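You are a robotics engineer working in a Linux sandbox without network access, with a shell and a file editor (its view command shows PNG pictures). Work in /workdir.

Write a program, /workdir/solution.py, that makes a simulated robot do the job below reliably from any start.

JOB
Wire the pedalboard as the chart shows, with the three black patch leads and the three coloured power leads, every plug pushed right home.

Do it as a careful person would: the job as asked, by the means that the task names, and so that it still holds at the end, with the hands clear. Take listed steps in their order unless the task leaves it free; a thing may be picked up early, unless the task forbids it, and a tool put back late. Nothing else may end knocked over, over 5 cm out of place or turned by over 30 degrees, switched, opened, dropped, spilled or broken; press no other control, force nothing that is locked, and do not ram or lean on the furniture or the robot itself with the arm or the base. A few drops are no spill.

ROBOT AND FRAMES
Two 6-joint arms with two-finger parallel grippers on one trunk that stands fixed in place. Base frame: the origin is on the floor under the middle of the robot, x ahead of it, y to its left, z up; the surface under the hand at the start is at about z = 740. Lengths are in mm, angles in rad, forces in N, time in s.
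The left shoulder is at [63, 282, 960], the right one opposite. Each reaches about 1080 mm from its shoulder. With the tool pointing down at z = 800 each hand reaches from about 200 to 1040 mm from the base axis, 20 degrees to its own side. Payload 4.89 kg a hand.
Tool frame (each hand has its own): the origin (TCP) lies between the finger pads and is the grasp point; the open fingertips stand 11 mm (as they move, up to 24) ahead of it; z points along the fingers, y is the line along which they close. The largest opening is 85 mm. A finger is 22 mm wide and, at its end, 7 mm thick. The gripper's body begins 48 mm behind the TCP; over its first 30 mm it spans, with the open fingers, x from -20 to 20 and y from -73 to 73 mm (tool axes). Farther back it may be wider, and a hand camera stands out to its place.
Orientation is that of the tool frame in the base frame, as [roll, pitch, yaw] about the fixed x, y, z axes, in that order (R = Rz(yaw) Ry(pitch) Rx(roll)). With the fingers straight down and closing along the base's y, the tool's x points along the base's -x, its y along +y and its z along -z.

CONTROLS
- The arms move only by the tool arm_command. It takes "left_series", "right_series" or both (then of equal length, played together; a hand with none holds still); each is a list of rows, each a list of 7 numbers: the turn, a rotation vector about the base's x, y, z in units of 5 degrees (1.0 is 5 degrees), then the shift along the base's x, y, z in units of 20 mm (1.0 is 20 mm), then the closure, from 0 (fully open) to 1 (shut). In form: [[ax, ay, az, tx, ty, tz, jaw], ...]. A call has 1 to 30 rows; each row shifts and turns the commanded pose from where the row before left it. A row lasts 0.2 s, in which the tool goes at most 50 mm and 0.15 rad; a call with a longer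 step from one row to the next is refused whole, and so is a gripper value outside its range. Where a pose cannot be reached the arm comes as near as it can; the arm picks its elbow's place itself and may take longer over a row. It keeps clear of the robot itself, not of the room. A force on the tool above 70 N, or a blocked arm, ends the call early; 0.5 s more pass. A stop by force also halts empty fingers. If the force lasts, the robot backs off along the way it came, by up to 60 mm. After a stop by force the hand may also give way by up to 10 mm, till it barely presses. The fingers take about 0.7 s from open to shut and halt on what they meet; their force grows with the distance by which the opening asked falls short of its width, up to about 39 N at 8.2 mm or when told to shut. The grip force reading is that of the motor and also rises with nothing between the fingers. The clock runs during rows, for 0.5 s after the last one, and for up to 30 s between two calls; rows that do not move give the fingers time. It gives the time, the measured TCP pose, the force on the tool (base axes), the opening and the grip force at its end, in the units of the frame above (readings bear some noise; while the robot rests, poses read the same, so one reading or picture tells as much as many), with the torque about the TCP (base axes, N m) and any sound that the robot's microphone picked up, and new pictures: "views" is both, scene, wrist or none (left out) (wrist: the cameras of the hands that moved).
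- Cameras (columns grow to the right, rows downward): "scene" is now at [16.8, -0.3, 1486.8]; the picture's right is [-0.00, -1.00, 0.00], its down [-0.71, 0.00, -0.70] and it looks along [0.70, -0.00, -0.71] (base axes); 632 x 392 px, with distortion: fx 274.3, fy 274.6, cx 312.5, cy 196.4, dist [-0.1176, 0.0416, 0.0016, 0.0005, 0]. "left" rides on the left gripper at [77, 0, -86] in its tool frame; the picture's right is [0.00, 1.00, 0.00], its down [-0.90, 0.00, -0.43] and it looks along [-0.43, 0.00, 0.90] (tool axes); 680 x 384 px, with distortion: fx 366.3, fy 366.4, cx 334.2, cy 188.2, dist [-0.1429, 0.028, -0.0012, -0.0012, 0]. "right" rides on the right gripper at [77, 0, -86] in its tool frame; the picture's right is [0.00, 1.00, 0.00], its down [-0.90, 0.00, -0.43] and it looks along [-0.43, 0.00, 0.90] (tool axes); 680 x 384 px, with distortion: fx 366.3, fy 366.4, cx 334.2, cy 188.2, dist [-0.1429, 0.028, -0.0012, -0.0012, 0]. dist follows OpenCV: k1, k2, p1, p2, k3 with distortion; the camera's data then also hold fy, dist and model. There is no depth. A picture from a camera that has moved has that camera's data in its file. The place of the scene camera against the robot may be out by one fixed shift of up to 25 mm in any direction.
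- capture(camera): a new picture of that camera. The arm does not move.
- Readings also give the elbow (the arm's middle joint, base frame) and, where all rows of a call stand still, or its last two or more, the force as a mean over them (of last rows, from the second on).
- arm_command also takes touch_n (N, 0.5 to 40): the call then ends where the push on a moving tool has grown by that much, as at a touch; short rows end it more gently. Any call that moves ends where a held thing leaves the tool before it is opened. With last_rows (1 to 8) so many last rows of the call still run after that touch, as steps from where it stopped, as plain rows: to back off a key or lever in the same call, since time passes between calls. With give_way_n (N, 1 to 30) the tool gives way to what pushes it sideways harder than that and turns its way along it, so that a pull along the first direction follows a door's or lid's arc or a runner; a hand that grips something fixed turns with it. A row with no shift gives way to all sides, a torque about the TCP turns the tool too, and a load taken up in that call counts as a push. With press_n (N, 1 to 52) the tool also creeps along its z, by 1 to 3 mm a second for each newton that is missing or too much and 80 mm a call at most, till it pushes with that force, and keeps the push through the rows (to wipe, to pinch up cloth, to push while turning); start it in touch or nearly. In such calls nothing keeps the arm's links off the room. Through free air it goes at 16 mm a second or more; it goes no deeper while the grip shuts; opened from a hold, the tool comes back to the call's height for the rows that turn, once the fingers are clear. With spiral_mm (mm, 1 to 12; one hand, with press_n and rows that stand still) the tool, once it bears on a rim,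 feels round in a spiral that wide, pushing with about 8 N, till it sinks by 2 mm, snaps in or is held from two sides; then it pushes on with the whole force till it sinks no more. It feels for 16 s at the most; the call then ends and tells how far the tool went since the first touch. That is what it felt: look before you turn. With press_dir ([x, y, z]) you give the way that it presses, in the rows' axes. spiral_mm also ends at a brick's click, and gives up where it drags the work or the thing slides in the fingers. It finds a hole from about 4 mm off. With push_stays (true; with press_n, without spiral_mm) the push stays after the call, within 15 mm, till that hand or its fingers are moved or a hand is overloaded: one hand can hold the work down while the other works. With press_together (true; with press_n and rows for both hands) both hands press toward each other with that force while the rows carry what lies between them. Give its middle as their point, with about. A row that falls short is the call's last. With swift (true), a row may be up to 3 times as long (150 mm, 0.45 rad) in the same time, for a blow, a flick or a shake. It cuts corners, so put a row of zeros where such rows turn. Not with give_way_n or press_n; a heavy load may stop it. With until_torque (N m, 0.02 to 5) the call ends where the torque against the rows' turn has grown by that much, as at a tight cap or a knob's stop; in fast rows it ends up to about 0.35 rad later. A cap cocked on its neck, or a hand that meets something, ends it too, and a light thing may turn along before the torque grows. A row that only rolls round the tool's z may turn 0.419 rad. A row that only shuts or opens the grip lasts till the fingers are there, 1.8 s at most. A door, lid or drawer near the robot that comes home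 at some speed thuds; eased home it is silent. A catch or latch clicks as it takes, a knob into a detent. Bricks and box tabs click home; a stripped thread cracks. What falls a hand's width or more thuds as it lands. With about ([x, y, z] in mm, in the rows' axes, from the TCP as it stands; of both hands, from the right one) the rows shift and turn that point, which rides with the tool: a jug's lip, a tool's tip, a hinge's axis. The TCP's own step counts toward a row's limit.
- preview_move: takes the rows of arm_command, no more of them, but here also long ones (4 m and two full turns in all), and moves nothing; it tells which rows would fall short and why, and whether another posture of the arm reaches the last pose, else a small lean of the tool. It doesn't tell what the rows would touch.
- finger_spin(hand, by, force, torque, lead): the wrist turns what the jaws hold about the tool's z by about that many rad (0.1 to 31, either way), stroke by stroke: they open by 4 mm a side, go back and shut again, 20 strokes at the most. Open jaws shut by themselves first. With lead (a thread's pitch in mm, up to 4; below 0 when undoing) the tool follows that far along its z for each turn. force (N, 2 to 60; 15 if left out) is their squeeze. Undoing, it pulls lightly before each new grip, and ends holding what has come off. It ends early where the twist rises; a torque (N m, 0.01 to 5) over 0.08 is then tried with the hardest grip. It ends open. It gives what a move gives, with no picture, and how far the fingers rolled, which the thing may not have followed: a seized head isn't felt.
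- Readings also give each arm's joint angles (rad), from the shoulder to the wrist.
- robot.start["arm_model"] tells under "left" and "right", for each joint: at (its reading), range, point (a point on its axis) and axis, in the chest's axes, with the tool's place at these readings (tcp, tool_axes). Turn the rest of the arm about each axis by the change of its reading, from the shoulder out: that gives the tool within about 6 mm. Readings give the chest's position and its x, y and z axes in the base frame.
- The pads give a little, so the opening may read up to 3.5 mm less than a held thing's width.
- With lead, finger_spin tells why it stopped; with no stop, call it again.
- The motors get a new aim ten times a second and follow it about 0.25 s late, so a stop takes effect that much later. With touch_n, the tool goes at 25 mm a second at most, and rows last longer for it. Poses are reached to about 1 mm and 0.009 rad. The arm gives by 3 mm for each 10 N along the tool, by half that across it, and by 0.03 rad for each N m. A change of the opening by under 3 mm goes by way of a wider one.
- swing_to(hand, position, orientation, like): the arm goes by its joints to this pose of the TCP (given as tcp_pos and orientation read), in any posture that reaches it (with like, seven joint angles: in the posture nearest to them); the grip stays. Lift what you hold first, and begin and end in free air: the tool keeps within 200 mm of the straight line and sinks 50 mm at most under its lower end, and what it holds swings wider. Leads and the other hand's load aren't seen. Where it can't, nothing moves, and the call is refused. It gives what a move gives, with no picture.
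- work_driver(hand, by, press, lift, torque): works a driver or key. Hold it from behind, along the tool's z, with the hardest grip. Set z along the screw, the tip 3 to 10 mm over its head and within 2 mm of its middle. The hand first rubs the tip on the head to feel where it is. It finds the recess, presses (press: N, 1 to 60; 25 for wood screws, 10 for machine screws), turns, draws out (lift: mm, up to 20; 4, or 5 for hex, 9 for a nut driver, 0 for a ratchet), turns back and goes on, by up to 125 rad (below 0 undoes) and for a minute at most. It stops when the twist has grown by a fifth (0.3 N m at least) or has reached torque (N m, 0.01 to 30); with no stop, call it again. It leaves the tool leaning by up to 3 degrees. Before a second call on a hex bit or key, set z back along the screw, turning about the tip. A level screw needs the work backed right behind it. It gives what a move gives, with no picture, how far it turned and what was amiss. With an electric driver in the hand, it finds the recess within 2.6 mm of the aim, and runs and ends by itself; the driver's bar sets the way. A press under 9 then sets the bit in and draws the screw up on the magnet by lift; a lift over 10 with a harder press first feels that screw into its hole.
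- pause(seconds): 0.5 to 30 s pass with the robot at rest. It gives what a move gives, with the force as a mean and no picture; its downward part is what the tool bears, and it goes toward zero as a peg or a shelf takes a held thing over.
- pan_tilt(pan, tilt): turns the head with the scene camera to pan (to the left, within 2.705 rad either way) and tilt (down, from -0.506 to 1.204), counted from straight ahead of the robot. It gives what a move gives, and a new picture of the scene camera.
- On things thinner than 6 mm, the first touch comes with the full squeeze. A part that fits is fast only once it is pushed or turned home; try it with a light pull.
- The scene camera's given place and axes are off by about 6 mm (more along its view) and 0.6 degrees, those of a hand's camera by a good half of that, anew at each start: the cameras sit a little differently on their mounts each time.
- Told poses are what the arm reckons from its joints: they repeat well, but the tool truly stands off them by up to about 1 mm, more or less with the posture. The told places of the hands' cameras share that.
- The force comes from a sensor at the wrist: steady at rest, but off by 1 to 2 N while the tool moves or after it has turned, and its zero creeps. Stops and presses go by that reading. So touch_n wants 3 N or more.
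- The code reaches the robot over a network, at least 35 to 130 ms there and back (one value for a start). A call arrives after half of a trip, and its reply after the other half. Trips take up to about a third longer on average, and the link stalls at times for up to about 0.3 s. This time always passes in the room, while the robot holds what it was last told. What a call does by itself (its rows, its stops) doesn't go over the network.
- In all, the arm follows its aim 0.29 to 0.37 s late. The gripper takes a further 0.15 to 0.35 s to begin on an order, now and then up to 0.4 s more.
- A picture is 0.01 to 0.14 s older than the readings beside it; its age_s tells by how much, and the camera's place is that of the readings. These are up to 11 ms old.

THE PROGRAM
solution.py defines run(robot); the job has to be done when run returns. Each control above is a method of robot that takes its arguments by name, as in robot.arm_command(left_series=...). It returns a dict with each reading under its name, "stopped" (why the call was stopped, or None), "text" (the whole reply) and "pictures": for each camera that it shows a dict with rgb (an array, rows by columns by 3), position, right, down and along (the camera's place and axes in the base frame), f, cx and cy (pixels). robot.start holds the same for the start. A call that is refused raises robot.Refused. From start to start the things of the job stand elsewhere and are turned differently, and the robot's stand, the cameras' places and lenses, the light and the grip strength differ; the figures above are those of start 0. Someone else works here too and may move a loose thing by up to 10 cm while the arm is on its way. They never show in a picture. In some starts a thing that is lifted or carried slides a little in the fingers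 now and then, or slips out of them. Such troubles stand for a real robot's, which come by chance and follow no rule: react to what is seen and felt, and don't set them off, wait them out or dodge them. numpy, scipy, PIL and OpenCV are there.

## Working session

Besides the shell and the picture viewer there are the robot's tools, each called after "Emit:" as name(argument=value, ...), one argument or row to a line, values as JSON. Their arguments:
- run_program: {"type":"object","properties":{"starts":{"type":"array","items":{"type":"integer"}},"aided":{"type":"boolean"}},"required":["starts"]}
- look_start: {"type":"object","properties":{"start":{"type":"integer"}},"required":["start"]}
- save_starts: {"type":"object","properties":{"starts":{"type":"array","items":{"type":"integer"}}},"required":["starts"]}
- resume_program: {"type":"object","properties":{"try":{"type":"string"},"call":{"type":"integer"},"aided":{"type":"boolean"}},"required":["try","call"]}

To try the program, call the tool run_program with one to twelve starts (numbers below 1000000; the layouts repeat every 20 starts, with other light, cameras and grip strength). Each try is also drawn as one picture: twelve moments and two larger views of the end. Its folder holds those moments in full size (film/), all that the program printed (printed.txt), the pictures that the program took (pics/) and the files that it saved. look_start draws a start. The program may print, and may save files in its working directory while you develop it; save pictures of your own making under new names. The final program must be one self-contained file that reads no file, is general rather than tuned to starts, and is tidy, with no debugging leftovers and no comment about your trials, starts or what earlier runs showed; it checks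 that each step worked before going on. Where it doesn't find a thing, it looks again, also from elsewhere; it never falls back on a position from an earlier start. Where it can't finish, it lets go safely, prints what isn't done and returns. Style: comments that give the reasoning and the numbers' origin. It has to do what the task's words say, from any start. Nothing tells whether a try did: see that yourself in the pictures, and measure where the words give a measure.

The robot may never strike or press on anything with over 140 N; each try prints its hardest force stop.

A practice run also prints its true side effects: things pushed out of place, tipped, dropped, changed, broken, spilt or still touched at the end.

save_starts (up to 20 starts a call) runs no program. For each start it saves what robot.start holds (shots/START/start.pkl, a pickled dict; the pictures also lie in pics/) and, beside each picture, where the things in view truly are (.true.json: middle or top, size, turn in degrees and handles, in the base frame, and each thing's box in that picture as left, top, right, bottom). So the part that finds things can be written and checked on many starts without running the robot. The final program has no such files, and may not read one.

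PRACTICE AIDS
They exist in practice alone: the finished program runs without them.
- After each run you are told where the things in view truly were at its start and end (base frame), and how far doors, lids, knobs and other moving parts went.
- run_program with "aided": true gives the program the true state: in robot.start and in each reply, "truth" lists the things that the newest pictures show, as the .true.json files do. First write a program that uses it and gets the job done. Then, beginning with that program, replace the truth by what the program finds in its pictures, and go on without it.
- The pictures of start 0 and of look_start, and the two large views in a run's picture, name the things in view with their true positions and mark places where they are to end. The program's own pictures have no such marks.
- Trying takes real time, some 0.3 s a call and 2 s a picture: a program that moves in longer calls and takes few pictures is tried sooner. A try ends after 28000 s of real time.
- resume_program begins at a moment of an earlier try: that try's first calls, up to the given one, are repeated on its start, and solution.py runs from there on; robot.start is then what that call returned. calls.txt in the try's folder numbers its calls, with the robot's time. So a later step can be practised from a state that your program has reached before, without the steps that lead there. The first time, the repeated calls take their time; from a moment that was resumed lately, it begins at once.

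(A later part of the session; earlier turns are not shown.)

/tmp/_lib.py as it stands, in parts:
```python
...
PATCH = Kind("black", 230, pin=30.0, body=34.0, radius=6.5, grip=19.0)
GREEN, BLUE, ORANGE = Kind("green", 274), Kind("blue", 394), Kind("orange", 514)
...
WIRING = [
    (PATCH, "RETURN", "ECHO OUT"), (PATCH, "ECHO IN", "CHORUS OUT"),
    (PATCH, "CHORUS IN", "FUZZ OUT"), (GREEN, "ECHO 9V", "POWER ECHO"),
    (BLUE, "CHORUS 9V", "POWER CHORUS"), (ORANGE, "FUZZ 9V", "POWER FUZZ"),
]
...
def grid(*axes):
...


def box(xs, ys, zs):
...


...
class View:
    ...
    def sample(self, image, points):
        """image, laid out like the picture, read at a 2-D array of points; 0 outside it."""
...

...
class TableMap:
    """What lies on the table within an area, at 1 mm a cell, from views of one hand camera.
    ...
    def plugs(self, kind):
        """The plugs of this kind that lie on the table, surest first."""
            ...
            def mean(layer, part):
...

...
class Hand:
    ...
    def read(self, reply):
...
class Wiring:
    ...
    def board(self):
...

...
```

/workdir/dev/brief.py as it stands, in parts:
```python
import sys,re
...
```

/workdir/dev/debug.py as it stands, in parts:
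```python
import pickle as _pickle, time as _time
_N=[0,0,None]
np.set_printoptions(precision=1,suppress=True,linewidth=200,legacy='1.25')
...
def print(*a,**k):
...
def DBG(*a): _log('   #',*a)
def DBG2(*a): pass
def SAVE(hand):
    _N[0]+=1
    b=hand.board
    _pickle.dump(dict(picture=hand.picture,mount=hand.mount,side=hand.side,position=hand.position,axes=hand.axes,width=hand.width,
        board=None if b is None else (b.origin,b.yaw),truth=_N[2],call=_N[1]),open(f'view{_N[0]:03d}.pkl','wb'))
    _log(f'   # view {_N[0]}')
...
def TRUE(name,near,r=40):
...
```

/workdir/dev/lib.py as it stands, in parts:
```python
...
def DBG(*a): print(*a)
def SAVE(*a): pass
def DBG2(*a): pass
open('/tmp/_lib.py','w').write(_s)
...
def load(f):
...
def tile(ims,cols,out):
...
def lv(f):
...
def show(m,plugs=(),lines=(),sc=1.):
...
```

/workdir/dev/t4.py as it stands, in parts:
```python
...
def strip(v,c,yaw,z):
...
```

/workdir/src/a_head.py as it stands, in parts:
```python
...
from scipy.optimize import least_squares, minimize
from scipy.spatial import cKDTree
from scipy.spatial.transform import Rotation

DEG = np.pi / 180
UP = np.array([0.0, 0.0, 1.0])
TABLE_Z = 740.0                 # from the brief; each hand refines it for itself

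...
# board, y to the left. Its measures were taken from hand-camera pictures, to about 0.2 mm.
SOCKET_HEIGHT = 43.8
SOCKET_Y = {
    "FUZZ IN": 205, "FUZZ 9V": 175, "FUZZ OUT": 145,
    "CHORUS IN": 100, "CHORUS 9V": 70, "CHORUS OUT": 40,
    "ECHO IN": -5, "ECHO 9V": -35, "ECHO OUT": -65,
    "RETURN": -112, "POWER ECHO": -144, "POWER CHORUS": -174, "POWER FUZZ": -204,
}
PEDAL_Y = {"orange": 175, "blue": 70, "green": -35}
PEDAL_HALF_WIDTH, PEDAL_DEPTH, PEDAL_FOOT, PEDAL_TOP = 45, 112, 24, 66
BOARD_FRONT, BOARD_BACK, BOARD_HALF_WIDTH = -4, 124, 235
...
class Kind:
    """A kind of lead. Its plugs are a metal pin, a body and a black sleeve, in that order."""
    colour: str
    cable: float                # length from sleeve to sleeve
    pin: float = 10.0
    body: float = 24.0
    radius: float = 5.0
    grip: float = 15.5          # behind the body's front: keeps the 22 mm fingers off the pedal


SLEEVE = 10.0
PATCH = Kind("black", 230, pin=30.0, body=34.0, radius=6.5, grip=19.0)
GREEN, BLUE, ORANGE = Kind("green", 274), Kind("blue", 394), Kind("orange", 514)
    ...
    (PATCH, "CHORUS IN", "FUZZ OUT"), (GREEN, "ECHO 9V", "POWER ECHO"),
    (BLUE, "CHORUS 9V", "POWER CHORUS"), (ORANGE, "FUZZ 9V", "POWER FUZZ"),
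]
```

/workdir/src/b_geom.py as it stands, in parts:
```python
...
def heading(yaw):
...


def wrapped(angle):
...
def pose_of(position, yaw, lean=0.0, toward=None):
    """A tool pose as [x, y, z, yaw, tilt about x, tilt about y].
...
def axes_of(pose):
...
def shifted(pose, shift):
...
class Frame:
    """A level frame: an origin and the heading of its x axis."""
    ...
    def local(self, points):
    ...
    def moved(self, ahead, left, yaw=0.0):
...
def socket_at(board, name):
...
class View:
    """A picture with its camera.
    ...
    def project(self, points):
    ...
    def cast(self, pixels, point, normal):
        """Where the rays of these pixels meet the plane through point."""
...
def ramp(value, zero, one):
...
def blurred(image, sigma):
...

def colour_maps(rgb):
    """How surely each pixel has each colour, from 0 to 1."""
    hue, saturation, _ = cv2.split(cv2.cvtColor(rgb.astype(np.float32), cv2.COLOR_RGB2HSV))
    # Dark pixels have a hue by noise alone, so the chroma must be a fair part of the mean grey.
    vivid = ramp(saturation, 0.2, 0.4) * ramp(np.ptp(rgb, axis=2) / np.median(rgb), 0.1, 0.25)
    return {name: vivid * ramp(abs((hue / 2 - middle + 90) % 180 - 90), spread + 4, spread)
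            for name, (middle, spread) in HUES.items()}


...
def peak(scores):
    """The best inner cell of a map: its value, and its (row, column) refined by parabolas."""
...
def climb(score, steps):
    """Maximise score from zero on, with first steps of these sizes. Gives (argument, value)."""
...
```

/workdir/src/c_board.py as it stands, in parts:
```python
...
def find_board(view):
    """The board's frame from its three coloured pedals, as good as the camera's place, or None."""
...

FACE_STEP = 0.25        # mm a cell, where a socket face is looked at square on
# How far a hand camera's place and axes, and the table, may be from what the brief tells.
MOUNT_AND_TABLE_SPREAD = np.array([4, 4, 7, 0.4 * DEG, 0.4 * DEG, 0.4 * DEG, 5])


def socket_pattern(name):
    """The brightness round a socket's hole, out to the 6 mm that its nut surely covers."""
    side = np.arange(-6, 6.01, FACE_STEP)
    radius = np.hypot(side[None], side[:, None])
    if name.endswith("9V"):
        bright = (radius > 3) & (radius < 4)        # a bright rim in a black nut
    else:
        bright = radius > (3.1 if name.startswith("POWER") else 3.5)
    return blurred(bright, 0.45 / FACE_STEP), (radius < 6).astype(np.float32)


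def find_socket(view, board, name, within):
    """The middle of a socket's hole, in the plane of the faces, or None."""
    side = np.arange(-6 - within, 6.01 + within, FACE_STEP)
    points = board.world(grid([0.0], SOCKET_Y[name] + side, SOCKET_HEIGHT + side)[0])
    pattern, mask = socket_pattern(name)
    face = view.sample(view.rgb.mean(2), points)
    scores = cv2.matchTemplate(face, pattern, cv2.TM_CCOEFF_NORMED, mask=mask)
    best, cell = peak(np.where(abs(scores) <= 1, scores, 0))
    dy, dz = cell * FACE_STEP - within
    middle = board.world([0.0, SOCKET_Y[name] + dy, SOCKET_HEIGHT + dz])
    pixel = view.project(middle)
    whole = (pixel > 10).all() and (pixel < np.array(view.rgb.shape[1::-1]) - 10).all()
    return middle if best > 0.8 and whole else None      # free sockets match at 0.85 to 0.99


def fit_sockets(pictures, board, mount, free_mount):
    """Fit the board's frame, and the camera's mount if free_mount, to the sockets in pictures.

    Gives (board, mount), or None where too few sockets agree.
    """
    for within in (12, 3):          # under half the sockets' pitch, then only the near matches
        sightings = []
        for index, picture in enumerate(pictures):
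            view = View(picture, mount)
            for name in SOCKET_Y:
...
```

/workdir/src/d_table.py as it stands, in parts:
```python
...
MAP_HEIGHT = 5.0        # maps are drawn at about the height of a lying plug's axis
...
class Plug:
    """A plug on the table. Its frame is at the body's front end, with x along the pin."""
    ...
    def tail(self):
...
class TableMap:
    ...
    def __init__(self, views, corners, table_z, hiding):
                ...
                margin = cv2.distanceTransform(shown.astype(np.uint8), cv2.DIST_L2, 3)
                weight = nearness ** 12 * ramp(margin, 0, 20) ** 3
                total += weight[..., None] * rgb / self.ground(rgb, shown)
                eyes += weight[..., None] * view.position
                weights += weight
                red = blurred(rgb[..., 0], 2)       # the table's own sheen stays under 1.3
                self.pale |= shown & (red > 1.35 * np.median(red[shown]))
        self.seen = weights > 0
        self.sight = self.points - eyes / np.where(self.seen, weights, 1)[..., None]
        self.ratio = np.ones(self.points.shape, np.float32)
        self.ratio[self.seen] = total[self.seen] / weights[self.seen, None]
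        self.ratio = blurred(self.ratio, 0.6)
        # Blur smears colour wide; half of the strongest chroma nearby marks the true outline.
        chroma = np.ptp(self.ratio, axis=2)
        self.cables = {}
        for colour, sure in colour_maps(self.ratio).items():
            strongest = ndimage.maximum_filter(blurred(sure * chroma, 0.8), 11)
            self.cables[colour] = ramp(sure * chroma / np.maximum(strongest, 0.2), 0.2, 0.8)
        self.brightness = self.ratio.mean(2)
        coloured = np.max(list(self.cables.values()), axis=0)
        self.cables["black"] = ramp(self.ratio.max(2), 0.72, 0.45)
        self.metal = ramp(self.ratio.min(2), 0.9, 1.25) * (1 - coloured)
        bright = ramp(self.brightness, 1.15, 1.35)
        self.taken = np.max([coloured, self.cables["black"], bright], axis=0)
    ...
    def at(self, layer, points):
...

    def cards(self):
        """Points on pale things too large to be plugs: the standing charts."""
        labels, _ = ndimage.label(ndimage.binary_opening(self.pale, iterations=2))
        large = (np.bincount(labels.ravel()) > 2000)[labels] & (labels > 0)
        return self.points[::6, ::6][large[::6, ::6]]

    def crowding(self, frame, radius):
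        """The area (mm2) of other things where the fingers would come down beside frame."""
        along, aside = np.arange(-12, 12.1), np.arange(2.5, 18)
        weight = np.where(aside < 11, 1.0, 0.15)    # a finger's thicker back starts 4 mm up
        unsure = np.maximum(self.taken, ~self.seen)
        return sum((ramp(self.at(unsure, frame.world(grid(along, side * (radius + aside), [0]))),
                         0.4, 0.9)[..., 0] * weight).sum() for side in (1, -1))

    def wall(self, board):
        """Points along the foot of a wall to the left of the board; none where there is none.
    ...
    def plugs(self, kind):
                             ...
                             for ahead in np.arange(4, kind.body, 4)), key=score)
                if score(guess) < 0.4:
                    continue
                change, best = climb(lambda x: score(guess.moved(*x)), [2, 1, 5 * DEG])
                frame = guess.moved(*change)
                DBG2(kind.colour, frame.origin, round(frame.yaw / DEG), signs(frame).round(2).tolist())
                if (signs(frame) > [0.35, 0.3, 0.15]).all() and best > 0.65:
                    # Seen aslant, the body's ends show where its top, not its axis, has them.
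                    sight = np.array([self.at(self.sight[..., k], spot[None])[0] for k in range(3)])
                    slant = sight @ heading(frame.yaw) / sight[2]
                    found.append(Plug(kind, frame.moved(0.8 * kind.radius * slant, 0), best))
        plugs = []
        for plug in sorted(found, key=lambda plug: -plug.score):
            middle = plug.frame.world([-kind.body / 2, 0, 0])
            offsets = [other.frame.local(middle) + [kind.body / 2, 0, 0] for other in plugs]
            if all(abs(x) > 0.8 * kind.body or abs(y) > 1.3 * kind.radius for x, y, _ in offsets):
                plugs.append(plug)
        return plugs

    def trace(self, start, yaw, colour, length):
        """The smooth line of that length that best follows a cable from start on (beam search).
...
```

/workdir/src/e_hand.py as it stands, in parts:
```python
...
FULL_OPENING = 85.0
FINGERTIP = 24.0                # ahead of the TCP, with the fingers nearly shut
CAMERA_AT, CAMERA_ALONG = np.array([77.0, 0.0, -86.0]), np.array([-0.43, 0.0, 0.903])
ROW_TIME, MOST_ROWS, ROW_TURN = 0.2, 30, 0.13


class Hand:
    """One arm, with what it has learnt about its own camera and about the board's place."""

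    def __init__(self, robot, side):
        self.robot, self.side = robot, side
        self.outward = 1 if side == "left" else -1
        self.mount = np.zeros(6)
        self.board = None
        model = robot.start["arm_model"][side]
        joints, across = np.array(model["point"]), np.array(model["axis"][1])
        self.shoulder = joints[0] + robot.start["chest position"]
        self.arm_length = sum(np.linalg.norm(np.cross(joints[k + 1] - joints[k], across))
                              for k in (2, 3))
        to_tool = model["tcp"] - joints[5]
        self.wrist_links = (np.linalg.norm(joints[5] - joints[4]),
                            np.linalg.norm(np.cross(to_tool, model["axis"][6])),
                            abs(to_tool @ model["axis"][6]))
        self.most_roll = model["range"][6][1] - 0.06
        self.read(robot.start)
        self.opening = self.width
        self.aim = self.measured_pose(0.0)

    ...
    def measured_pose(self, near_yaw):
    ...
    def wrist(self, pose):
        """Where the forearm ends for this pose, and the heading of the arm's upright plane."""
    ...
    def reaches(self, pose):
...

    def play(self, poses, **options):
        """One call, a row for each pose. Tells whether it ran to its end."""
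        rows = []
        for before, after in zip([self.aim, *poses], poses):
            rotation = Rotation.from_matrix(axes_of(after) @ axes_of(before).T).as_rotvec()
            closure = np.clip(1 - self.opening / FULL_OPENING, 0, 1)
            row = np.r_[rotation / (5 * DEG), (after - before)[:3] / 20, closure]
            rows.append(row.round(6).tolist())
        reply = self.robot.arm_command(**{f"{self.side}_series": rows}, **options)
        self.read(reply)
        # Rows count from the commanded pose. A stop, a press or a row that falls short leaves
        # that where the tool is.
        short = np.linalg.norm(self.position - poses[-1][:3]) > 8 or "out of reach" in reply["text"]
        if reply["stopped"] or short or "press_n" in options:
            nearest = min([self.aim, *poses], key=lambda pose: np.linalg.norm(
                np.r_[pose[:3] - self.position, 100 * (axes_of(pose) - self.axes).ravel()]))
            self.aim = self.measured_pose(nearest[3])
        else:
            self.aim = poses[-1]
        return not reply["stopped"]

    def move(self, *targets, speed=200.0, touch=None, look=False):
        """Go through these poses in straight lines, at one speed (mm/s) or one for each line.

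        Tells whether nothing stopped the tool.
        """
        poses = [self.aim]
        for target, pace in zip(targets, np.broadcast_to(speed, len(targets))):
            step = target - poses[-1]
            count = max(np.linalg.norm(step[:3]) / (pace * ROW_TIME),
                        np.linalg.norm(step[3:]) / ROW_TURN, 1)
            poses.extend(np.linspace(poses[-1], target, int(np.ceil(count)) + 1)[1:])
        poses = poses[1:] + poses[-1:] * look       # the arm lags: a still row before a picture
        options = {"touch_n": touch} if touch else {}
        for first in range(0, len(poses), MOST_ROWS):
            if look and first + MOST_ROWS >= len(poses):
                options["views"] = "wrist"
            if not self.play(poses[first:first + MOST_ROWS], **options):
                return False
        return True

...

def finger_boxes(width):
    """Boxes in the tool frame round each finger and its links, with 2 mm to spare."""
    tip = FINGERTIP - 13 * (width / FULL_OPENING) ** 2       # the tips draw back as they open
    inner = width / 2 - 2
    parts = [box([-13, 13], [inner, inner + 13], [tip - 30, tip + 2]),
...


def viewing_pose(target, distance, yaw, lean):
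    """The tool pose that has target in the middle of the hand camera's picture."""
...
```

Emit:
resume_program(
  try="runs/009_start2",
  call=19,
)

```text
start 2: the program ran to its end; ended at 78 s after 22 calls; force stops 0; side effects: pb plug fuzz out is still touched; picture: runs/011_start2/film.png
truly, at the start (base frame, mm): black patch lead middle [675.0, 247.0, 744.0]; patch plug middle [763.0, 279.0, 746.0], turned -80.0 degrees; patch plug middle [769.0, 245.0, 746.0], turned -80.0 degrees; black patch lead middle [633.0, 330.0, 744.0]; patch plug middle [725.0, 347.0, 746.0], turned -90.0 degrees; patch plug middle [725.0, 313.0, 746.0], turned -90.0 degrees; black patch lead middle [720.0, 415.0, 744.0]; patch plug middle [813.0, 430.0, 746.0], turned -92.0 degrees; patch plug middle [812.0, 396.0, 746.0], turned -91.0 degrees; green power lead middle [619.0, -291.0, 743.0]; green power plug middle [707.0, -310.0, 745.0], turned -113.0 degrees; green power plug middle [693.0, -342.0, 745.0], turned -113.0 degrees; blue power lead middle [720.0, -369.0, 742.0]; blue power plug middle [838.0, -341.0, 745.0], turned -91.0 degrees; blue power plug middle [837.0, -375.0, 745.0], turned -91.0 degrees; orange power lead middle [622.0, -468.0, 742.0]
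truly, at the end (base frame, mm): black patch lead middle [559.0, -125.0, 768.0]; patch plug middle [654.0, -128.0, 783.0], turned -99.0 degrees; patch plug middle [561.0, -35.0, 747.0], turned 3.0 degrees; green power lead middle [619.0, -291.0, 743.0]; green power plug middle [707.0, -310.0, 745.0], turned -113.0 degrees; green power plug middle [693.0, -342.0, 745.0], turned -113.0 degrees; blue power lead middle [720.0, -369.0, 742.0]; blue power plug middle [838.0, -341.0, 745.0], turned -91.0 degrees; blue power plug middle [837.0, -375.0, 745.0], turned -91.0 degrees; orange power lead middle [622.0, -468.0, 742.0]; orange power plug middle [769.0, -442.0, 745.0], turned -86.0 degrees; orange power plug middle [772.0, -475.0, 745.0], turned -86.0 degrees; pedalboard middle [738.0, -28.0, 779.0], turned -99.0 degrees; wiring chart middle [961.0, -82.0, 873.0], turned -91.0 degrees; burnt valve middle [390.0, -710.0, 796.0], turned -65.0 degrees
30 28.8 -10.1 -0.2  ; 38 36.2 -10.5 0.5  ; 39 36.8 -10.1 -0.9  ; 40 37.8 -10.2 0.8  ; 41 39.4 -10.9 1.0 snap ; 42 40.0 -14.0 1.2  ; 43 40.0 -13.8 1.4  ; 44 40.0 -16.8 1.7  ; 45 40.2 -19.4 2.2  ; 46 40.2 -22.2 2.2  ; 47 40.3 -24.8 2.8  ;
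```

Emit:
resume_program(
  try="runs/009_start2",
  call=126,
)

```text
start 2: the program ran to its end; ended at 328 s after 36 calls; force stops 0; side effects: pb plug echo power is still touched; picture: runs/012_start2/film.png
truly, at the start (base frame, mm): black patch lead middle [675.0, 247.0, 744.0]; patch plug middle [763.0, 279.0, 746.0], turned -80.0 degrees; patch plug middle [769.0, 245.0, 746.0], turned -80.0 degrees; black patch lead middle [633.0, 330.0, 744.0]; patch plug middle [725.0, 347.0, 746.0], turned -90.0 degrees; patch plug middle [725.0, 313.0, 746.0], turned -90.0 degrees; black patch lead middle [720.0, 415.0, 744.0]; patch plug middle [813.0, 430.0, 746.0], turned -92.0 degrees; patch plug middle [812.0, 396.0, 746.0], turned -91.0 degrees; green power lead middle [619.0, -291.0, 743.0]; green power plug middle [707.0, -310.0, 745.0], turned -113.0 degrees; green power plug middle [693.0, -342.0, 745.0], turned -113.0 degrees; blue power lead middle [720.0, -369.0, 742.0]; blue power plug middle [838.0, -341.0, 745.0], turned -91.0 degrees; blue power plug middle [837.0, -375.0, 745.0], turned -91.0 degrees; orange power lead middle [622.0, -468.0, 742.0]
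truly, at the end (base frame, mm): black patch lead middle [563.0, -93.0, 774.0]; patch plug middle [650.0, -128.0, 783.0], turned -99.0 degrees; patch plug middle [649.0, -80.0, 783.0], turned -98.0 degrees; black patch lead middle [579.0, 13.0, 774.0]; patch plug middle [666.0, -22.0, 783.0], turned -99.0 degrees; patch plug middle [666.0, 23.0, 783.0], turned -98.0 degrees; black patch lead middle [594.0, 118.0, 776.0]; patch plug middle [689.0, 127.0, 783.0], turned -99.0 degrees; patch plug middle [682.0, 82.0, 783.0], turned -99.0 degrees; green power lead middle [530.0, -84.0, 753.0]; green power plug middle [659.0, -51.0, 783.0], turned -99.0 degrees; green power plug middle [448.0, -200.0, 745.0], turned 150.0 degrees; blue power lead middle [720.0, -370.0, 742.0]; pedalboard middle [738.0, -28.0, 779.0], turned -99.0 degrees; wiring chart middle [961.0, -82.0, 873.0], turned -91.0 degrees
6 5.2 0.7 -0.2  ; 9 8.5 -1.2 2.2  ; 11 9.5 -2.8 2.7  ; 12 10.4 -3.3 3.5  ; 13 11.0 -4.6 4.0  ; 14 11.8 -5.5 4.1  ; 15 12.2 -6.5 4.6  ; 16 14.1 -5.7 3.1  ; 17 14.7 -5.3 3.7 snap ; 18 16.2 -5.1 3.7  ; 19 16.5 -7.7 3.7  ; 20 16.5 -8.4 3.9  ; 18 16.5 -5.2 3.1  ; 16 16.4 0.1 2.0  ; 15 16.3 3.3 1.5  ; 14 16.3 5.8 0.7  ; 13 15.6 6.9 1.0  ; 12 14.1 7.1 0.8  ;
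```

```bash
cd /workdir/dev && cat >> lib.py <<'E'
import re
def held_views(run):
    """(socket, kind, [view numbers: lift, standoff, pressed, released], [truth lines])"""
    L=open(f'/workdir/runs/{run}/log.txt').read().split('=====')[1:]
    for part in L:
        name=part.split('\n')[0].strip()
        if '# hole' not in part: continue
        kind=[k for k,a,b in WIRING if name in (a,b)][0]
        v=int(re.findall(r'# view (\d+)',part.split('# hole')[0])[-1])
        yield name,kind,v
def truth_in_hand(v,kind):
    d=v.d; T=[t for t in d['truth'] or [] if 'plug' in t['name'] and ('patch' if kind is PATCH else kind.colour) in t['name']]
    T=[t for t in T if np.linalg.norm(np.array(t['centre'])-d['position'])<30]
    if not T: return None
    t=T[0]; return (np.array(t['centre'])-d['position'])@d['axes']*[-1,1,-1], t.get('tilt',90)-90
E
cat > t9.py <<'E'
from lib import *
ims=[]
for run in ('009_start2','009_start4','009_start7','009_start12'):
  for name,kind,n in held_views(run):
    for k in (n-1,n):
        v=lv(f'/workdir/runs/{run}/view{k:03d}.pkl'); d=v.d
        s=np.arange(-35,55,0.25); y=np.arange(-3,3.01,.25)
        P=grid(-s,y,[24-2*kind.radius])[:,:,0]@d['axes'].T+d['position']
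        im=v.sample(v.rgb,P); ims.append(255*(im[::-1]/255)**.7)
tile(ims,44,'/workdir/v/a.png')
E
python3 t9.py
```

```text
(no output)
```

View /workdir/v/a.png

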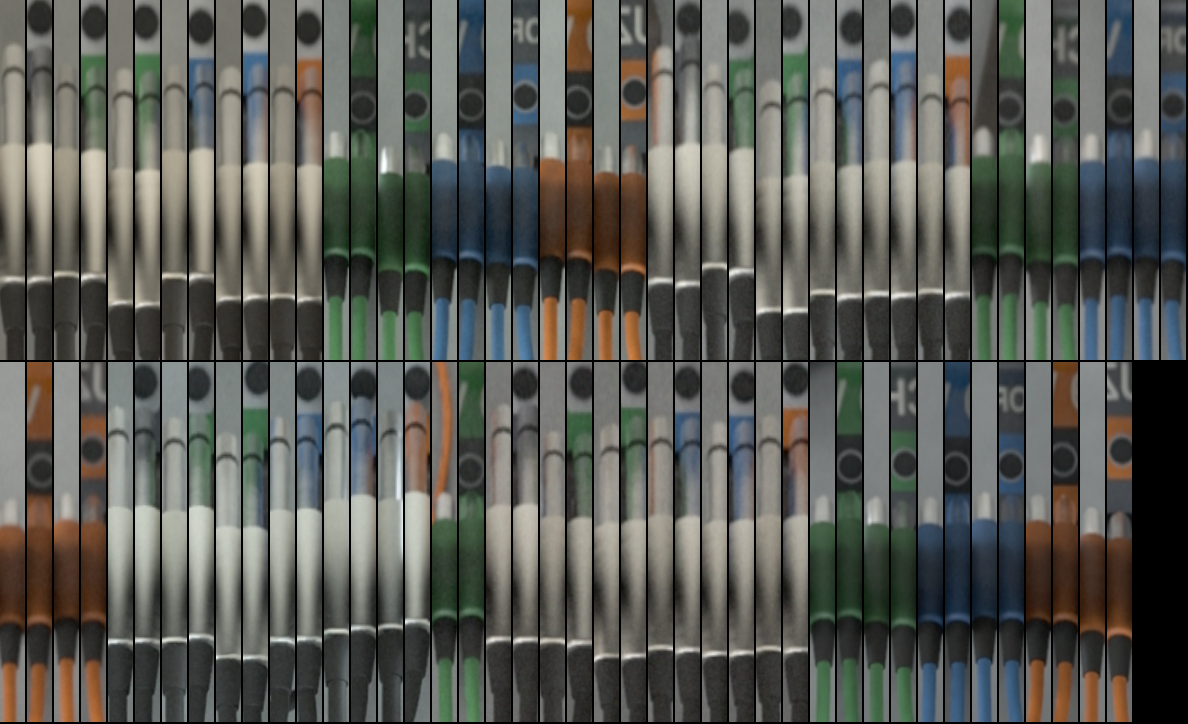

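```bash
cd /workdir/dev && cat > t10.py <<'E'
from lib import *
STEP=0.1
def rise(p,span):
    n=round(span/STEP); return np.convolve(np.pad(p,n,'edge'),np.r_[np.ones(n),0,-np.ones(n)]/n,'valid')
for run in ('009_start2','009_start4','009_start7','009_start12'):
  for name,kind,n in held_views(run):
    o=''
    for k in (n-1,n):
        v=lv(f'/workdir/runs/{run}/view{k:03d}.pkl'); d=v.d
        s=np.arange(-40,60,STEP); y=np.arange(-1,1.01,.25)
        P=grid(-s,y,[24-2*kind.radius])[:,:,0]@d['axes'].T+d['position']
        rgb=np.log(v.sample(v.rgb,P).mean(1)+10)
        hi,lo=rgb.max(1),rgb.min(1)
        def best(f,a,b):
            i=np.argmax(np.where((s>a)&(s<b),f,-9)); return s[i],f[i]
        r,rs=best(rise(hi if kind is PATCH else 2*hi-lo,1.2),kind.grip-kind.body-12,kind.grip-kind.body+10)
        if kind is PATCH:
            g=ndimage.gaussian_filter1d(rgb.mean(1),2)
            f,fs=best(ndimage.grey_closing(g,30)-g,r+42,r+58)
        else: f,fs=best(rise(lo,1.2),r+19,r+30)
        t=truth_in_hand(v,kind)
        o+=f'  rear {r:6.1f} ({rs:.2f}) d {f-r:5.1f} ({fs:.2f}) '+(f'T {t[0][0]:5.1f} {t[0][2]:5.1f} {t[1]:3d}' if t else ' '*17)
    print(run[9:].ljust(2),kind.colour[:3],o)
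E
python3 t10.py
```

```text
2  bla   rear  -15.8 (1.16) d  53.3 (0.65) T  11.4 -17.9   0  rear  -15.8 (1.18) d  53.3 (0.55) T  11.5 -17.5   1
2  bla   rear  -14.4 (1.16) d  48.0 (0.64) T   9.9 -17.5  -5  rear  -15.1 (1.18) d  48.0 (0.52) T   9.7 -17.7  -5
2  bla   rear  -21.5 (1.25) d  52.8 (0.63) T   5.3 -17.6   0  rear  -21.9 (1.18) d  52.7 (0.54) T   5.8 -17.9   0
2  bla   rear  -14.8 (1.21) d  48.1 (0.61) T  10.0 -17.5  -4  rear  -15.0 (1.08) d  48.6 (0.55) T  10.6 -18.0  -4
2  bla   rear  -20.4 (1.24) d  52.3 (0.67) T   7.0 -17.8   0  rear  -20.1 (1.16) d  52.5 (0.55) T   6.3 -17.9   0
2  bla   rear  -19.8 (1.12) d  52.3 (0.70) T   6.5 -18.1   0  rear  -20.6 (1.16) d  52.5 (0.63) T   7.1 -17.5   0
2  gre   rear   -9.0 (1.24) d  24.5 (0.80) T   5.4 -19.1   0  rear   -9.0 (1.27) d  24.2 (0.15) T   4.8 -19.3   1
2  gre   rear  -12.7 (0.85) d  24.4 (0.95) T   1.4 -19.3   1  rear  -12.9 (1.34) d  24.5 (0.47) T   0.9 -19.4   1
2  blu   rear   -9.5 (1.35) d  24.4 (0.87) T   4.7 -19.0   0  rear   -9.9 (1.57) d  24.7 (0.11) T   4.8 -19.5   0
2  blu   rear  -10.7 (1.03) d  24.0 (0.88) T   2.7 -19.4   0  rear  -11.4 (1.48) d  24.3 (0.26) T   2.9 -19.2   0
2  ora   rear   -9.2 (1.38) d  24.4 (0.96) T   4.3 -19.3   0  rear   -9.8 (1.73) d  24.7 (0.38) T   4.0 -19.2   0
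2  ora   rear  -12.6 (1.63) d  24.3 (1.10) T   1.3 -19.1   1  rear  -13.1 (1.86) d  24.6 (0.64) T   1.9 -19.0   1
4  bla   rear  -16.1 (1.21) d  52.9 (0.55) T  10.9 -18.1   0  rear  -16.9 (1.14) d  56.1 (0.40) T  11.3 -17.5   3
4  bla   rear  -12.3 (1.14) d  46.1 (0.49) T  12.0 -17.3  -6  rear  -13.9 (1.09) d  46.2 (0.40) T  10.9 -17.8  -7
4  bla   rear  -23.3 (1.20) d  51.9 (0.56) T   4.6 -18.3   0  rear  -23.5 (1.21) d  53.6 (0.62) T   4.6 -18.5   1
4  bla   rear  -18.9 (1.26) d  50.9 (0.58) T   7.4 -17.9  -1  rear  -20.0 (1.24) d  50.7 (0.42) T   6.4 -18.5  -2
4  bla   rear  -19.4 (1.39) d  52.8 (0.51) T   7.9 -17.4   0  rear  -19.7 (1.28) d  52.7 (0.49) T   7.4 -18.2   0
4  bla   rear  -18.7 (1.20) d  49.5 (0.62) T   6.4 -17.9  -4  rear  -19.7 (1.17) d  49.4 (0.50) T   6.7 -18.2  -4
4  gre   rear   -8.7 (1.03) d  24.6 (0.72) T   5.5 -19.4   0  rear   -8.5 (1.01) d  24.9 (0.25) T   6.0 -18.3   0
4  gre   rear  -10.3 (0.67) d  24.6 (0.77) T   3.6 -19.8   1  rear  -10.9 (0.98) d  25.0 (0.28) T   3.6 -19.3   1
4  blu   rear   -9.7 (1.20) d  24.3 (0.75) T   4.7 -19.7   0  rear   -9.0 (1.35) d  24.8 (0.18) T   5.2 -19.5   0
4  blu   rear   -9.3 (0.98) d  24.6 (0.74) T   4.2 -18.4   1  rear  -10.1 (1.30) d  25.0 (0.33) T   4.3 -18.5   1
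4  ora   rear  -10.4 (1.40) d  24.3 (0.84)                    rear  -10.7 (1.51) d  24.6 (0.34)                  
4  ora   rear   -9.0 (1.27) d  24.2 (0.76)                    rear   -9.9 (1.43) d  24.6 (0.47)                  
7  bla   rear  -15.7 (1.20) d  53.0 (0.80) T  13.0 -17.1   0  rear  -15.5 (1.10) d  53.0 (0.50) T  12.1 -16.9   1
7  bla   rear  -15.2 (1.32) d  50.3 (0.84) T  11.6 -17.0  -2  rear  -14.5 (1.14) d  50.7 (0.72) T  12.0 -16.3  -2
7  bla   rear  -19.4 (1.18) d  50.8 (0.77) T   8.2 -16.5  -2  rear  -19.7 (1.16) d  50.9 (0.63) T   7.4 -16.7  -2
7  bla   rear  -15.4 (1.28) d  50.6 (0.74) T  11.4 -16.1  -2  rear  -15.1 (1.07) d  50.6 (0.68) T  12.3 -16.3  -2
7  bla   rear  -13.1 (1.40) d  51.9 (1.01) T  14.5 -17.3   0  rear  -12.4 (1.14) d  52.3 (0.81) T  16.1 -17.4   0
7  bla   rear  -11.9 (1.38) d  49.3 (0.70) T  14.6 -16.8  -3  rear  -10.8 (1.06) d  49.9 (0.83) T  16.5 -16.5  -3
7  gre   rear   -8.9 (1.24) d  24.5 (0.73) T   5.3 -18.9   0  rear   -8.6 (1.22) d  25.5 (0.11) T   4.7 -19.0   0
12 bla   rear  -15.2 (1.28) d  53.0 (0.59) T  13.0 -17.7   0  rear  -15.3 (1.35) d  53.5 (0.55) T  12.2 -17.1   1
12 bla   rear  -15.6 (1.17) d  47.8 (0.70) T   7.6 -16.0  -6  rear  -16.1 (1.29) d  47.6 (0.46) T   8.8 -16.7  -6
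12 bla   rear  -19.3 (1.26) d  52.1 (0.50) T   9.3 -17.8   0  rear  -19.3 (1.37) d  53.9 (0.64) T   8.3 -16.9   1
12 bla   rear  -17.2 (1.32) d  52.4 (0.74) T   9.1 -17.9   0  rear  -17.8 (1.32) d  52.2 (0.49) T  10.1 -16.9  -1
12 bla   rear  -18.8 (1.48) d  52.1 (0.63) T   9.2 -17.9   0  rear  -18.6 (1.42) d  52.2 (0.61) T   9.5 -18.2   0
12 bla   rear  -17.4 (1.30) d  52.7 (0.77) T   8.4 -17.3   0  rear  -17.9 (1.31) d  52.6 (0.46) T  10.4 -16.9   0
12 gre   rear   -9.5 (1.13) d  24.4 (0.82) T   4.8 -19.5   0  rear   -8.7 (1.09) d  24.6 (0.16) T   5.2 -18.9   0
12 gre   rear  -10.0 (0.86) d  24.5 (0.89) T   2.5 -19.1   0  rear  -11.0 (1.06) d  24.4 (0.43) T   3.0 -19.6   0
12 blu   rear  -10.1 (1.33) d  24.6 (0.94) T   4.0 -18.9   0  rear  -10.0 (1.55) d  24.6 (0.18) T   4.3 -19.0   0
12 blu   rear   -8.8 (1.25) d  24.4 (0.86) T   4.2 -19.7   0  rear   -9.5 (1.41) d  24.7 (0.22) T   4.2 -20.0   0
12 ora   rear   -9.4 (1.52) d  24.5 (1.01)                    rear  -10.0 (1.75) d  24.8 (0.30)                  
12 ora   rear  -12.4 (1.69) d  24.3 (1.02)                    rear  -13.6 (1.82) d  24.5 (0.75)                  
```

```bash
cd /workdir/dev && python3 brief.py 009_start7 | tail -2 | cut -c1-200; cat > t7.py <<'E'
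from lib import *
import lib
lib.DBG2=print
ims=[]
for s,i,k in ((7,72,GREEN),(4,68,GREEN),(2,72,GREEN),(2,94,BLUE),(2,120,ORANGE)):
    v=lv(f'/workdir/runs/009_start{s}/view{i:03d}.pkl')
    m=TableMap([v],v.d['position']+box([-90,90],[-90,90],[0]),v.board.origin[2],[])
    P=m.plugs(k)
    ims+= [show(m,P,sc=3)[150:-150,150:-150],cv2.resize(np.dstack([m.cables[k.colour],m.cables['black'],m.metal]).astype(np.float32)*255,None,fx=3,fy=3)[::-1,::-1][150:-150,150:-150]]
tile(ims[::2]+ims[1::2],5,'/workdir/v/a.png')
E
python3 t7.py
```

```text
POWER ECHO: v69 v70 v71 {POWER ECHO the plug is no longer where it was seen} v72 v73 v74 {POWER ECHO the plug is no longer where it was seen} v75 v76 v77 {POWER ECHO the plug is no longer where it was
> 153 t=357.3 r=541 arm r n=1 
green [ 584.28 -104.35  743.97] 51 [0.46, 0.12, -0.03]
green [ 571.18 -124.66  743.97] -116 [0.51, 0.96, 0.9]
green [ 538.22 -119.99  743.69] 94 [0.43, 0.01, -0.0]
green [ 540.6  -144.29  743.69] -87 [0.41, 0.84, -0.1]
green [ 439.56 -211.73  743.38] -122 [0.49, 1.0, 0.33]
blue [ 497.66 -225.73  743.38] 86 [0.68, 0.0, -0.38]
blue [ 496.75 -248.62  743.38] -92 [0.69, 0.99, 0.63]
orange [ 531.36 -266.41  743.38] 101 [0.76, 0.0, -0.26]
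orange [ 535.04 -288.79  743.38] -82 [0.78, 0.97, 0.65]
```

View /workdir/v/a.png

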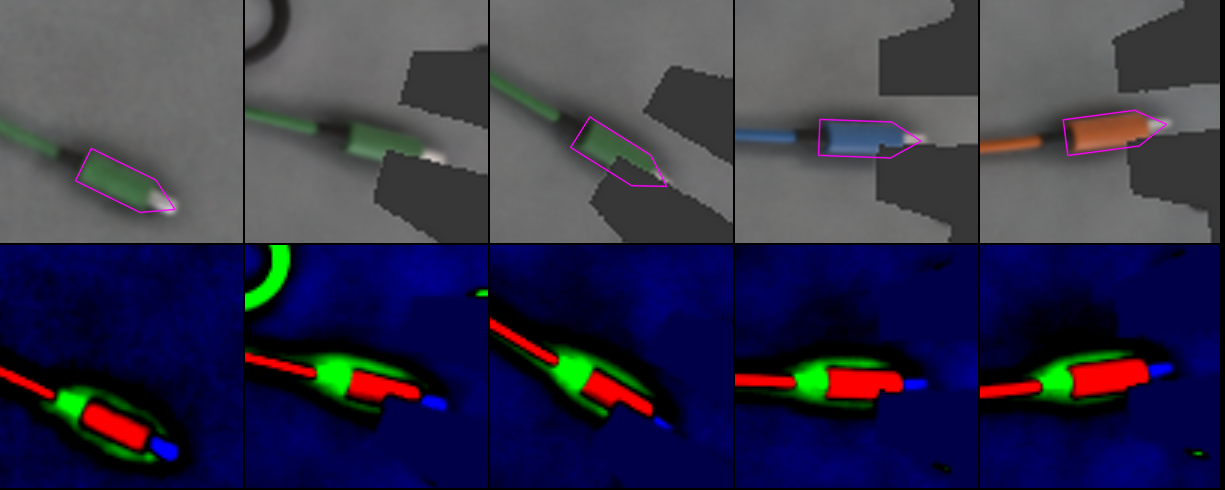

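```bash
cd /workdir && cp -r src src_v1 && python3 - <<'E'
def sub(p,*pairs):
    s=open(p).read()
    for a,b in pairs:
        assert s.count(a)==1,(p,a,s.count(a))
        s=s.replace(a,b)
    open(p,'w').write(s)
sub('src/a_head.py',
('from scipy.spatial import cKDTree\n',''),
('# from the brief; each hand refines it for itself','# from the brief; the fingertips feel for the exact height'),
('SOCKET_HEIGHT = 43.8','SOCKET_HEIGHT = 43.0'),
('PEDAL_HALF_WIDTH, PEDAL_DEPTH, PEDAL_FOOT, PEDAL_TOP = 45, 112, 24, 66','PEDAL_HALF_WIDTH, PEDAL_DEPTH, PEDAL_FOOT, PEDAL_TOP, KNOB_TOP = 45, 112, 23, 65, 85'),
('''    grip: float = 15.5          # behind the body's front: keeps the 22 mm fingers off the pedal
''','''    grip: float = 15.5          # behind the body's front: keeps the 22 mm fingers off the pedal
    drag: float = 5.5           # the force at which it slides in, as read at the wrist
'''),
('radius=6.5, grip=19.0)','radius=6.5, grip=17.5, drag=10.5)'),
('''"POWER FUZZ"),
]
''','''"POWER FUZZ"),
]


class Setback(Exception):
    """A step didn't work; it is tried again after a fresh look."""
'''))
sub('src/b_geom.py',
('''def colour_maps(rgb):
    """How surely each pixel has each colour, from 0 to 1."""''','''def colour_maps(rgb, faintest=0.2):
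    """How surely each pixel has each colour, from 0 to 1; faintest is a saturation."""'''),
('''    vivid = ramp(saturation, 0.2, 0.4) * ramp(np.ptp(rgb, axis=2) / np.median(rgb), 0.1, 0.25)
''','''    chroma = np.ptp(rgb, axis=2) / np.median(rgb)
    vivid = ramp(saturation / faintest, 1, 2) * ramp(chroma / faintest, 0.5, 1.25)
'''))
s=open('src/c_board.py').read()
s=s[:s.index('FACE_STEP =')]+'''FACE_STEP = 0.25        # mm a cell, where a socket face is looked at square on
# How far the board (x, y, yaw) may be from its first guess, and a hand camera from its told place.
BOARD_SPREAD = np.array([10, 10, 1 * DEG])
MOUNT_SPREAD = np.array([4, 4, 7, 0.4 * DEG, 0.4 * DEG, 0.4 * DEG])


def socket_pattern(name, size):
    """The brightness round a socket's hole, out to this radius, and a mask of that disc."""
    side = np.arange(-size, size + 0.01, FACE_STEP)
    radius = np.hypot(side[None], side[:, None])
    if name.endswith("9V"):
        bright = (radius > 3) & (radius < 4)        # a bright rim in a black nut
    else:
        bright = radius > (3.1 if name.startswith("POWER") else 3.5)
    return blurred(bright, 0.45 / FACE_STEP), (radius < size).astype(np.float32)


def find_socket(view, board, name, within, size=6.0, least=0.8):
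    """The pixel of the middle of a socket's hole, or None.

    The nut covers a radius of 6 mm; a free socket in plain view matches at 0.85 to 0.99.
    """
    side = np.arange(-size - within, size + within + 0.01, FACE_STEP)
    points = board.world(grid([0.0], SOCKET_Y[name] + side, SOCKET_HEIGHT + side)[0])
    pattern, mask = socket_pattern(name, size)
    face = view.sample(view.rgb.mean(2), points)
    scores = cv2.matchTemplate(face, pattern, cv2.TM_CCOEFF_NORMED, mask=mask)
    best, cell = peak(np.where(abs(scores) <= 1, scores, 0))
    dy, dz = cell * FACE_STEP - within
    pixel = view.project(board.world([0.0, SOCKET_Y[name] + dy, SOCKET_HEIGHT + dz]))
    whole = (pixel > 8).all() and (pixel < np.array(view.rgb.shape[1::-1]) - 9).all()
    DBG2('match', name, round(best, 2), pixel, round(dy, 1), round(dz, 1))
    return pixel if best > least and whole else None


def fit_sockets(pictures, names, board, mount, free_mount):
    """Fit the board's frame, and the camera's mount if free_mount, to these sockets in pictures.

    Gives (board, mount), or None unless each picture bears that out.
    """
    for within in (12, 3):          # under half the sockets' pitch, then only the near matches
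        sightings = [(index, name, find_socket(View(picture, mount), board, name, within))
                     for index, picture in enumerate(pictures) for name in names]
        sightings = [sighting for sighting in sightings if sighting[2] is not None]

        def changed(x):
            return board.moved(*x[:3]), mount + x[3:] if free_mount else mount

        def misses(x):
            frame, camera = changed(x)
            views = [View(picture, camera) for picture in pictures]
            doubts = np.r_[x[:3] / BOARD_SPREAD, camera / MOUNT_SPREAD]
            return np.concatenate([views[index].project(socket_at(frame, name)) - pixel
                                   for index, name, pixel in sightings] + [0.3 * doubts])

        result = least_squares(misses, np.zeros(9 if free_mount else 3), loss="soft_l1",
                               f_scale=0.5, x_scale="jac")
        board, mount = changed(result.x)
    agree = np.linalg.norm(result.fun[:2 * len(sightings)].reshape(-1, 2), axis=1) < 2.5
    votes = np.bincount([index for index, _, _ in sightings], np.where(agree, 1, -1), len(pictures))
    DBG('sockets', votes, agree.mean().round(2), result.fun.std().round(2), board.origin.round(2), round(board.yaw / DEG, 2), mount[:3].round(2), (mount[3:] / DEG).round(2))
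    return (board, mount) if (votes >= (2 if free_mount else 1)).all() else None
'''
open('src/c_board.py','w').write(s)
sub('src/d_table.py',
('''        chroma = np.ptp(self.ratio, axis=2)
''','''        chroma = np.ptp(self.ratio, axis=2) / np.sqrt(self.ratio.max(2))
'''),
('colour_maps(self.ratio).items()','colour_maps(self.ratio, 0.13).items()'),
('np.arange(-12, 12.1), np.arange(2.5, 18)','np.arange(-14, 14.1), np.arange(2.5, 18)'))
s=open('src/e_hand.py').read()
s=s.replace('''        self.mount = np.zeros(6)
        self.board = None
''','''        self.mount, self.calibrated = np.zeros(6), False
''').replace('''"""One arm, with what it has learnt about its own camera and about the board's place."""''','''"""One arm with its gripper and camera."""''')
a=s.index('    def play('); b=s.index('def finger_boxes')
s=s[:a]+'''    def play(self, poses, **options):
        """One call, a row for each pose. Gives the reason if it was stopped."""
        rows = []
        for before, after in zip([self.aim, *poses], poses):
            rotation = Rotation.from_matrix(axes_of(after) @ axes_of(before).T).as_rotvec()
            closure = np.clip(1 - self.opening / FULL_OPENING, 0, 1)
            row = np.r_[rotation / (5 * DEG), (after - before)[:3] / 20, closure]
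            rows.append(row.round(6).tolist())
        reply = self.robot.arm_command(**{f"{self.side}_series": rows}, **options)
        self.read(reply)
        # Rows count from the commanded pose. A stop or a row that falls short leaves that where
        # the tool is.
        short = "out of reach" in reply["text"] or np.linalg.norm(self.position - poses[-1][:3]) > 15
        if reply["stopped"] or short:
            nearest = min([self.aim, *poses], key=lambda pose: np.linalg.norm(
                np.r_[pose[:3] - self.position, 100 * (axes_of(pose) - self.axes).ravel()]))
            self.aim = self.measured_pose(nearest[3])
        else:
            self.aim = poses[-1]
        return reply["stopped"]

    def move(self, *targets, speed=200.0, touch=None, look=False):
        """Go through these poses in straight lines, at one speed (mm/s) or one for each line.

        With touch (N) it ends where the push has grown by that much, and tells whether it did.
        """
        poses = [self.aim]
        for target, pace in zip(targets, np.broadcast_to(speed, len(targets))):
            step = target - poses[-1]
            count = max(np.linalg.norm(step[:3]) / (pace * ROW_TIME),
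                        np.linalg.norm(step[3:]) / ROW_TURN, 1)
            poses.extend(np.linspace(poses[-1], target, int(np.ceil(count)) + 1)[1:])
        poses = poses[1:] + poses[-1:] * look       # the arm lags: a still row before a picture
        options = {"touch_n": float(touch)} if touch else {}
        for first in range(0, len(poses), MOST_ROWS):
            if look and first + MOST_ROWS >= len(poses):
                options["views"] = "wrist"
            stopped = self.play(poses[first:first + MOST_ROWS], **options)
            if stopped and touch and "force" in stopped:
                return True
            if stopped:
                raise Setback(stopped)
        return False

    def look(self, *targets, speed=200.0):
        """Go through these poses in free air and give the hand camera's view from the last."""
        self.move(*targets, speed=speed, look=True)
        # What the tool lacks now, beyond the joints' play, is an error in the reckoned aim.
        lack = self.measured_pose(self.aim[3]) - self.aim
        self.aim = self.aim + lack - np.clip(lack, -JOINT_PLAY, JOINT_PLAY)
        return self.view()

    def grip(self, opening, **options):
        self.opening = opening
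        self.play([self.aim], **options)

    def view(self):
        if self.picture is None:
            self.picture = self.robot.capture(camera=self.side)["pictures"][self.side]
        SAVE(self)
        fingers = [part @ self.axes.T + self.position for part in finger_boxes(self.width)]
        return View(self.picture, self.mount, fingers)


'''+s[b:]
s=s.replace('''ROW_TIME, MOST_ROWS, ROW_TURN = 0.2, 30, 0.13
''','''ROW_TIME, MOST_ROWS, ROW_TURN = 0.2, 30, 0.13
JOINT_PLAY = np.repeat([0.6, 0.005], 3)         # how nearly a commanded pose is reached
''')
open('src/e_hand.py','w').write(s)
E
cat > src/f_plug.py <<'E'


# ---------------------------------------------------------------- a plug seen from behind

PROFILE_STEP = 0.1
SLEEVE_SHARE = 0.72     # the sleeve's radius where it meets the body, as a part of the body's


def profile(view, points, across):
    """The logarithm of the colour along a line of points, averaged over a width of 2 mm."""
    band = points[:, None] + np.linspace(-1, 1, 9)[:, None] * across
    return np.log(view.sample(view.rgb, band).mean(1) + 10)


def rise(values):
    """How much the values grow from the 1.2 mm before each point to the 1.2 mm after it."""
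    count = round(1.2 / PROFILE_STEP)
    kernel = np.r_[np.ones(count), 0, -np.ones(count)] / count
    return np.convolve(np.pad(values, count, "edge"), kernel, "valid")


def rear_edge(colours, kind):
    """How strongly the black sleeve gives way to the body at each point: 0.7 or more if so."""
    brightest, dullest = colours.max(1), colours.min(1)
    return rise(brightest if kind is PATCH else 2 * brightest - dullest)


def front_mark(colours, kind):
    """A mark near the plug's tip: its place along and over the axis, and its strength at each point.

    That is the dark ring on a patch plug's pin, or the end of a power plug's coloured body.
    """
    if kind is not PATCH:
        return (-0.5, kind.radius), rise(colours.min(1))
    grey = ndimage.gaussian_filter1d(colours.mean(1), 2)
    return (21.6, 3.2), ndimage.grey_closing(grey, round(3 / PROFILE_STEP)) - grey


def on_plug(hold, along, over=0.0):
    """In the tool frame, the point that lies so far along and over a held plug's axis.

    hold is [how far the body's front is ahead of the TCP, how far the axis is below the TCP, how
    much the pin points up].
    """
    ahead, below, pitch = hold
    forward = np.array([-np.cos(pitch), 0, -np.sin(pitch)])
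    upward = np.array([np.sin(pitch), 0, -np.cos(pitch)])
    return np.multiply.outer(ahead + along, forward) + over * upward + [0, 0, below]


def measure_hold(hand, view, kind, guess, on_table):
    """How the plug sits in the fingers (see on_plug), from two marks on it; None if none is there.

    One view of two marks leaves one of the three numbers open. While the plug is on the table,
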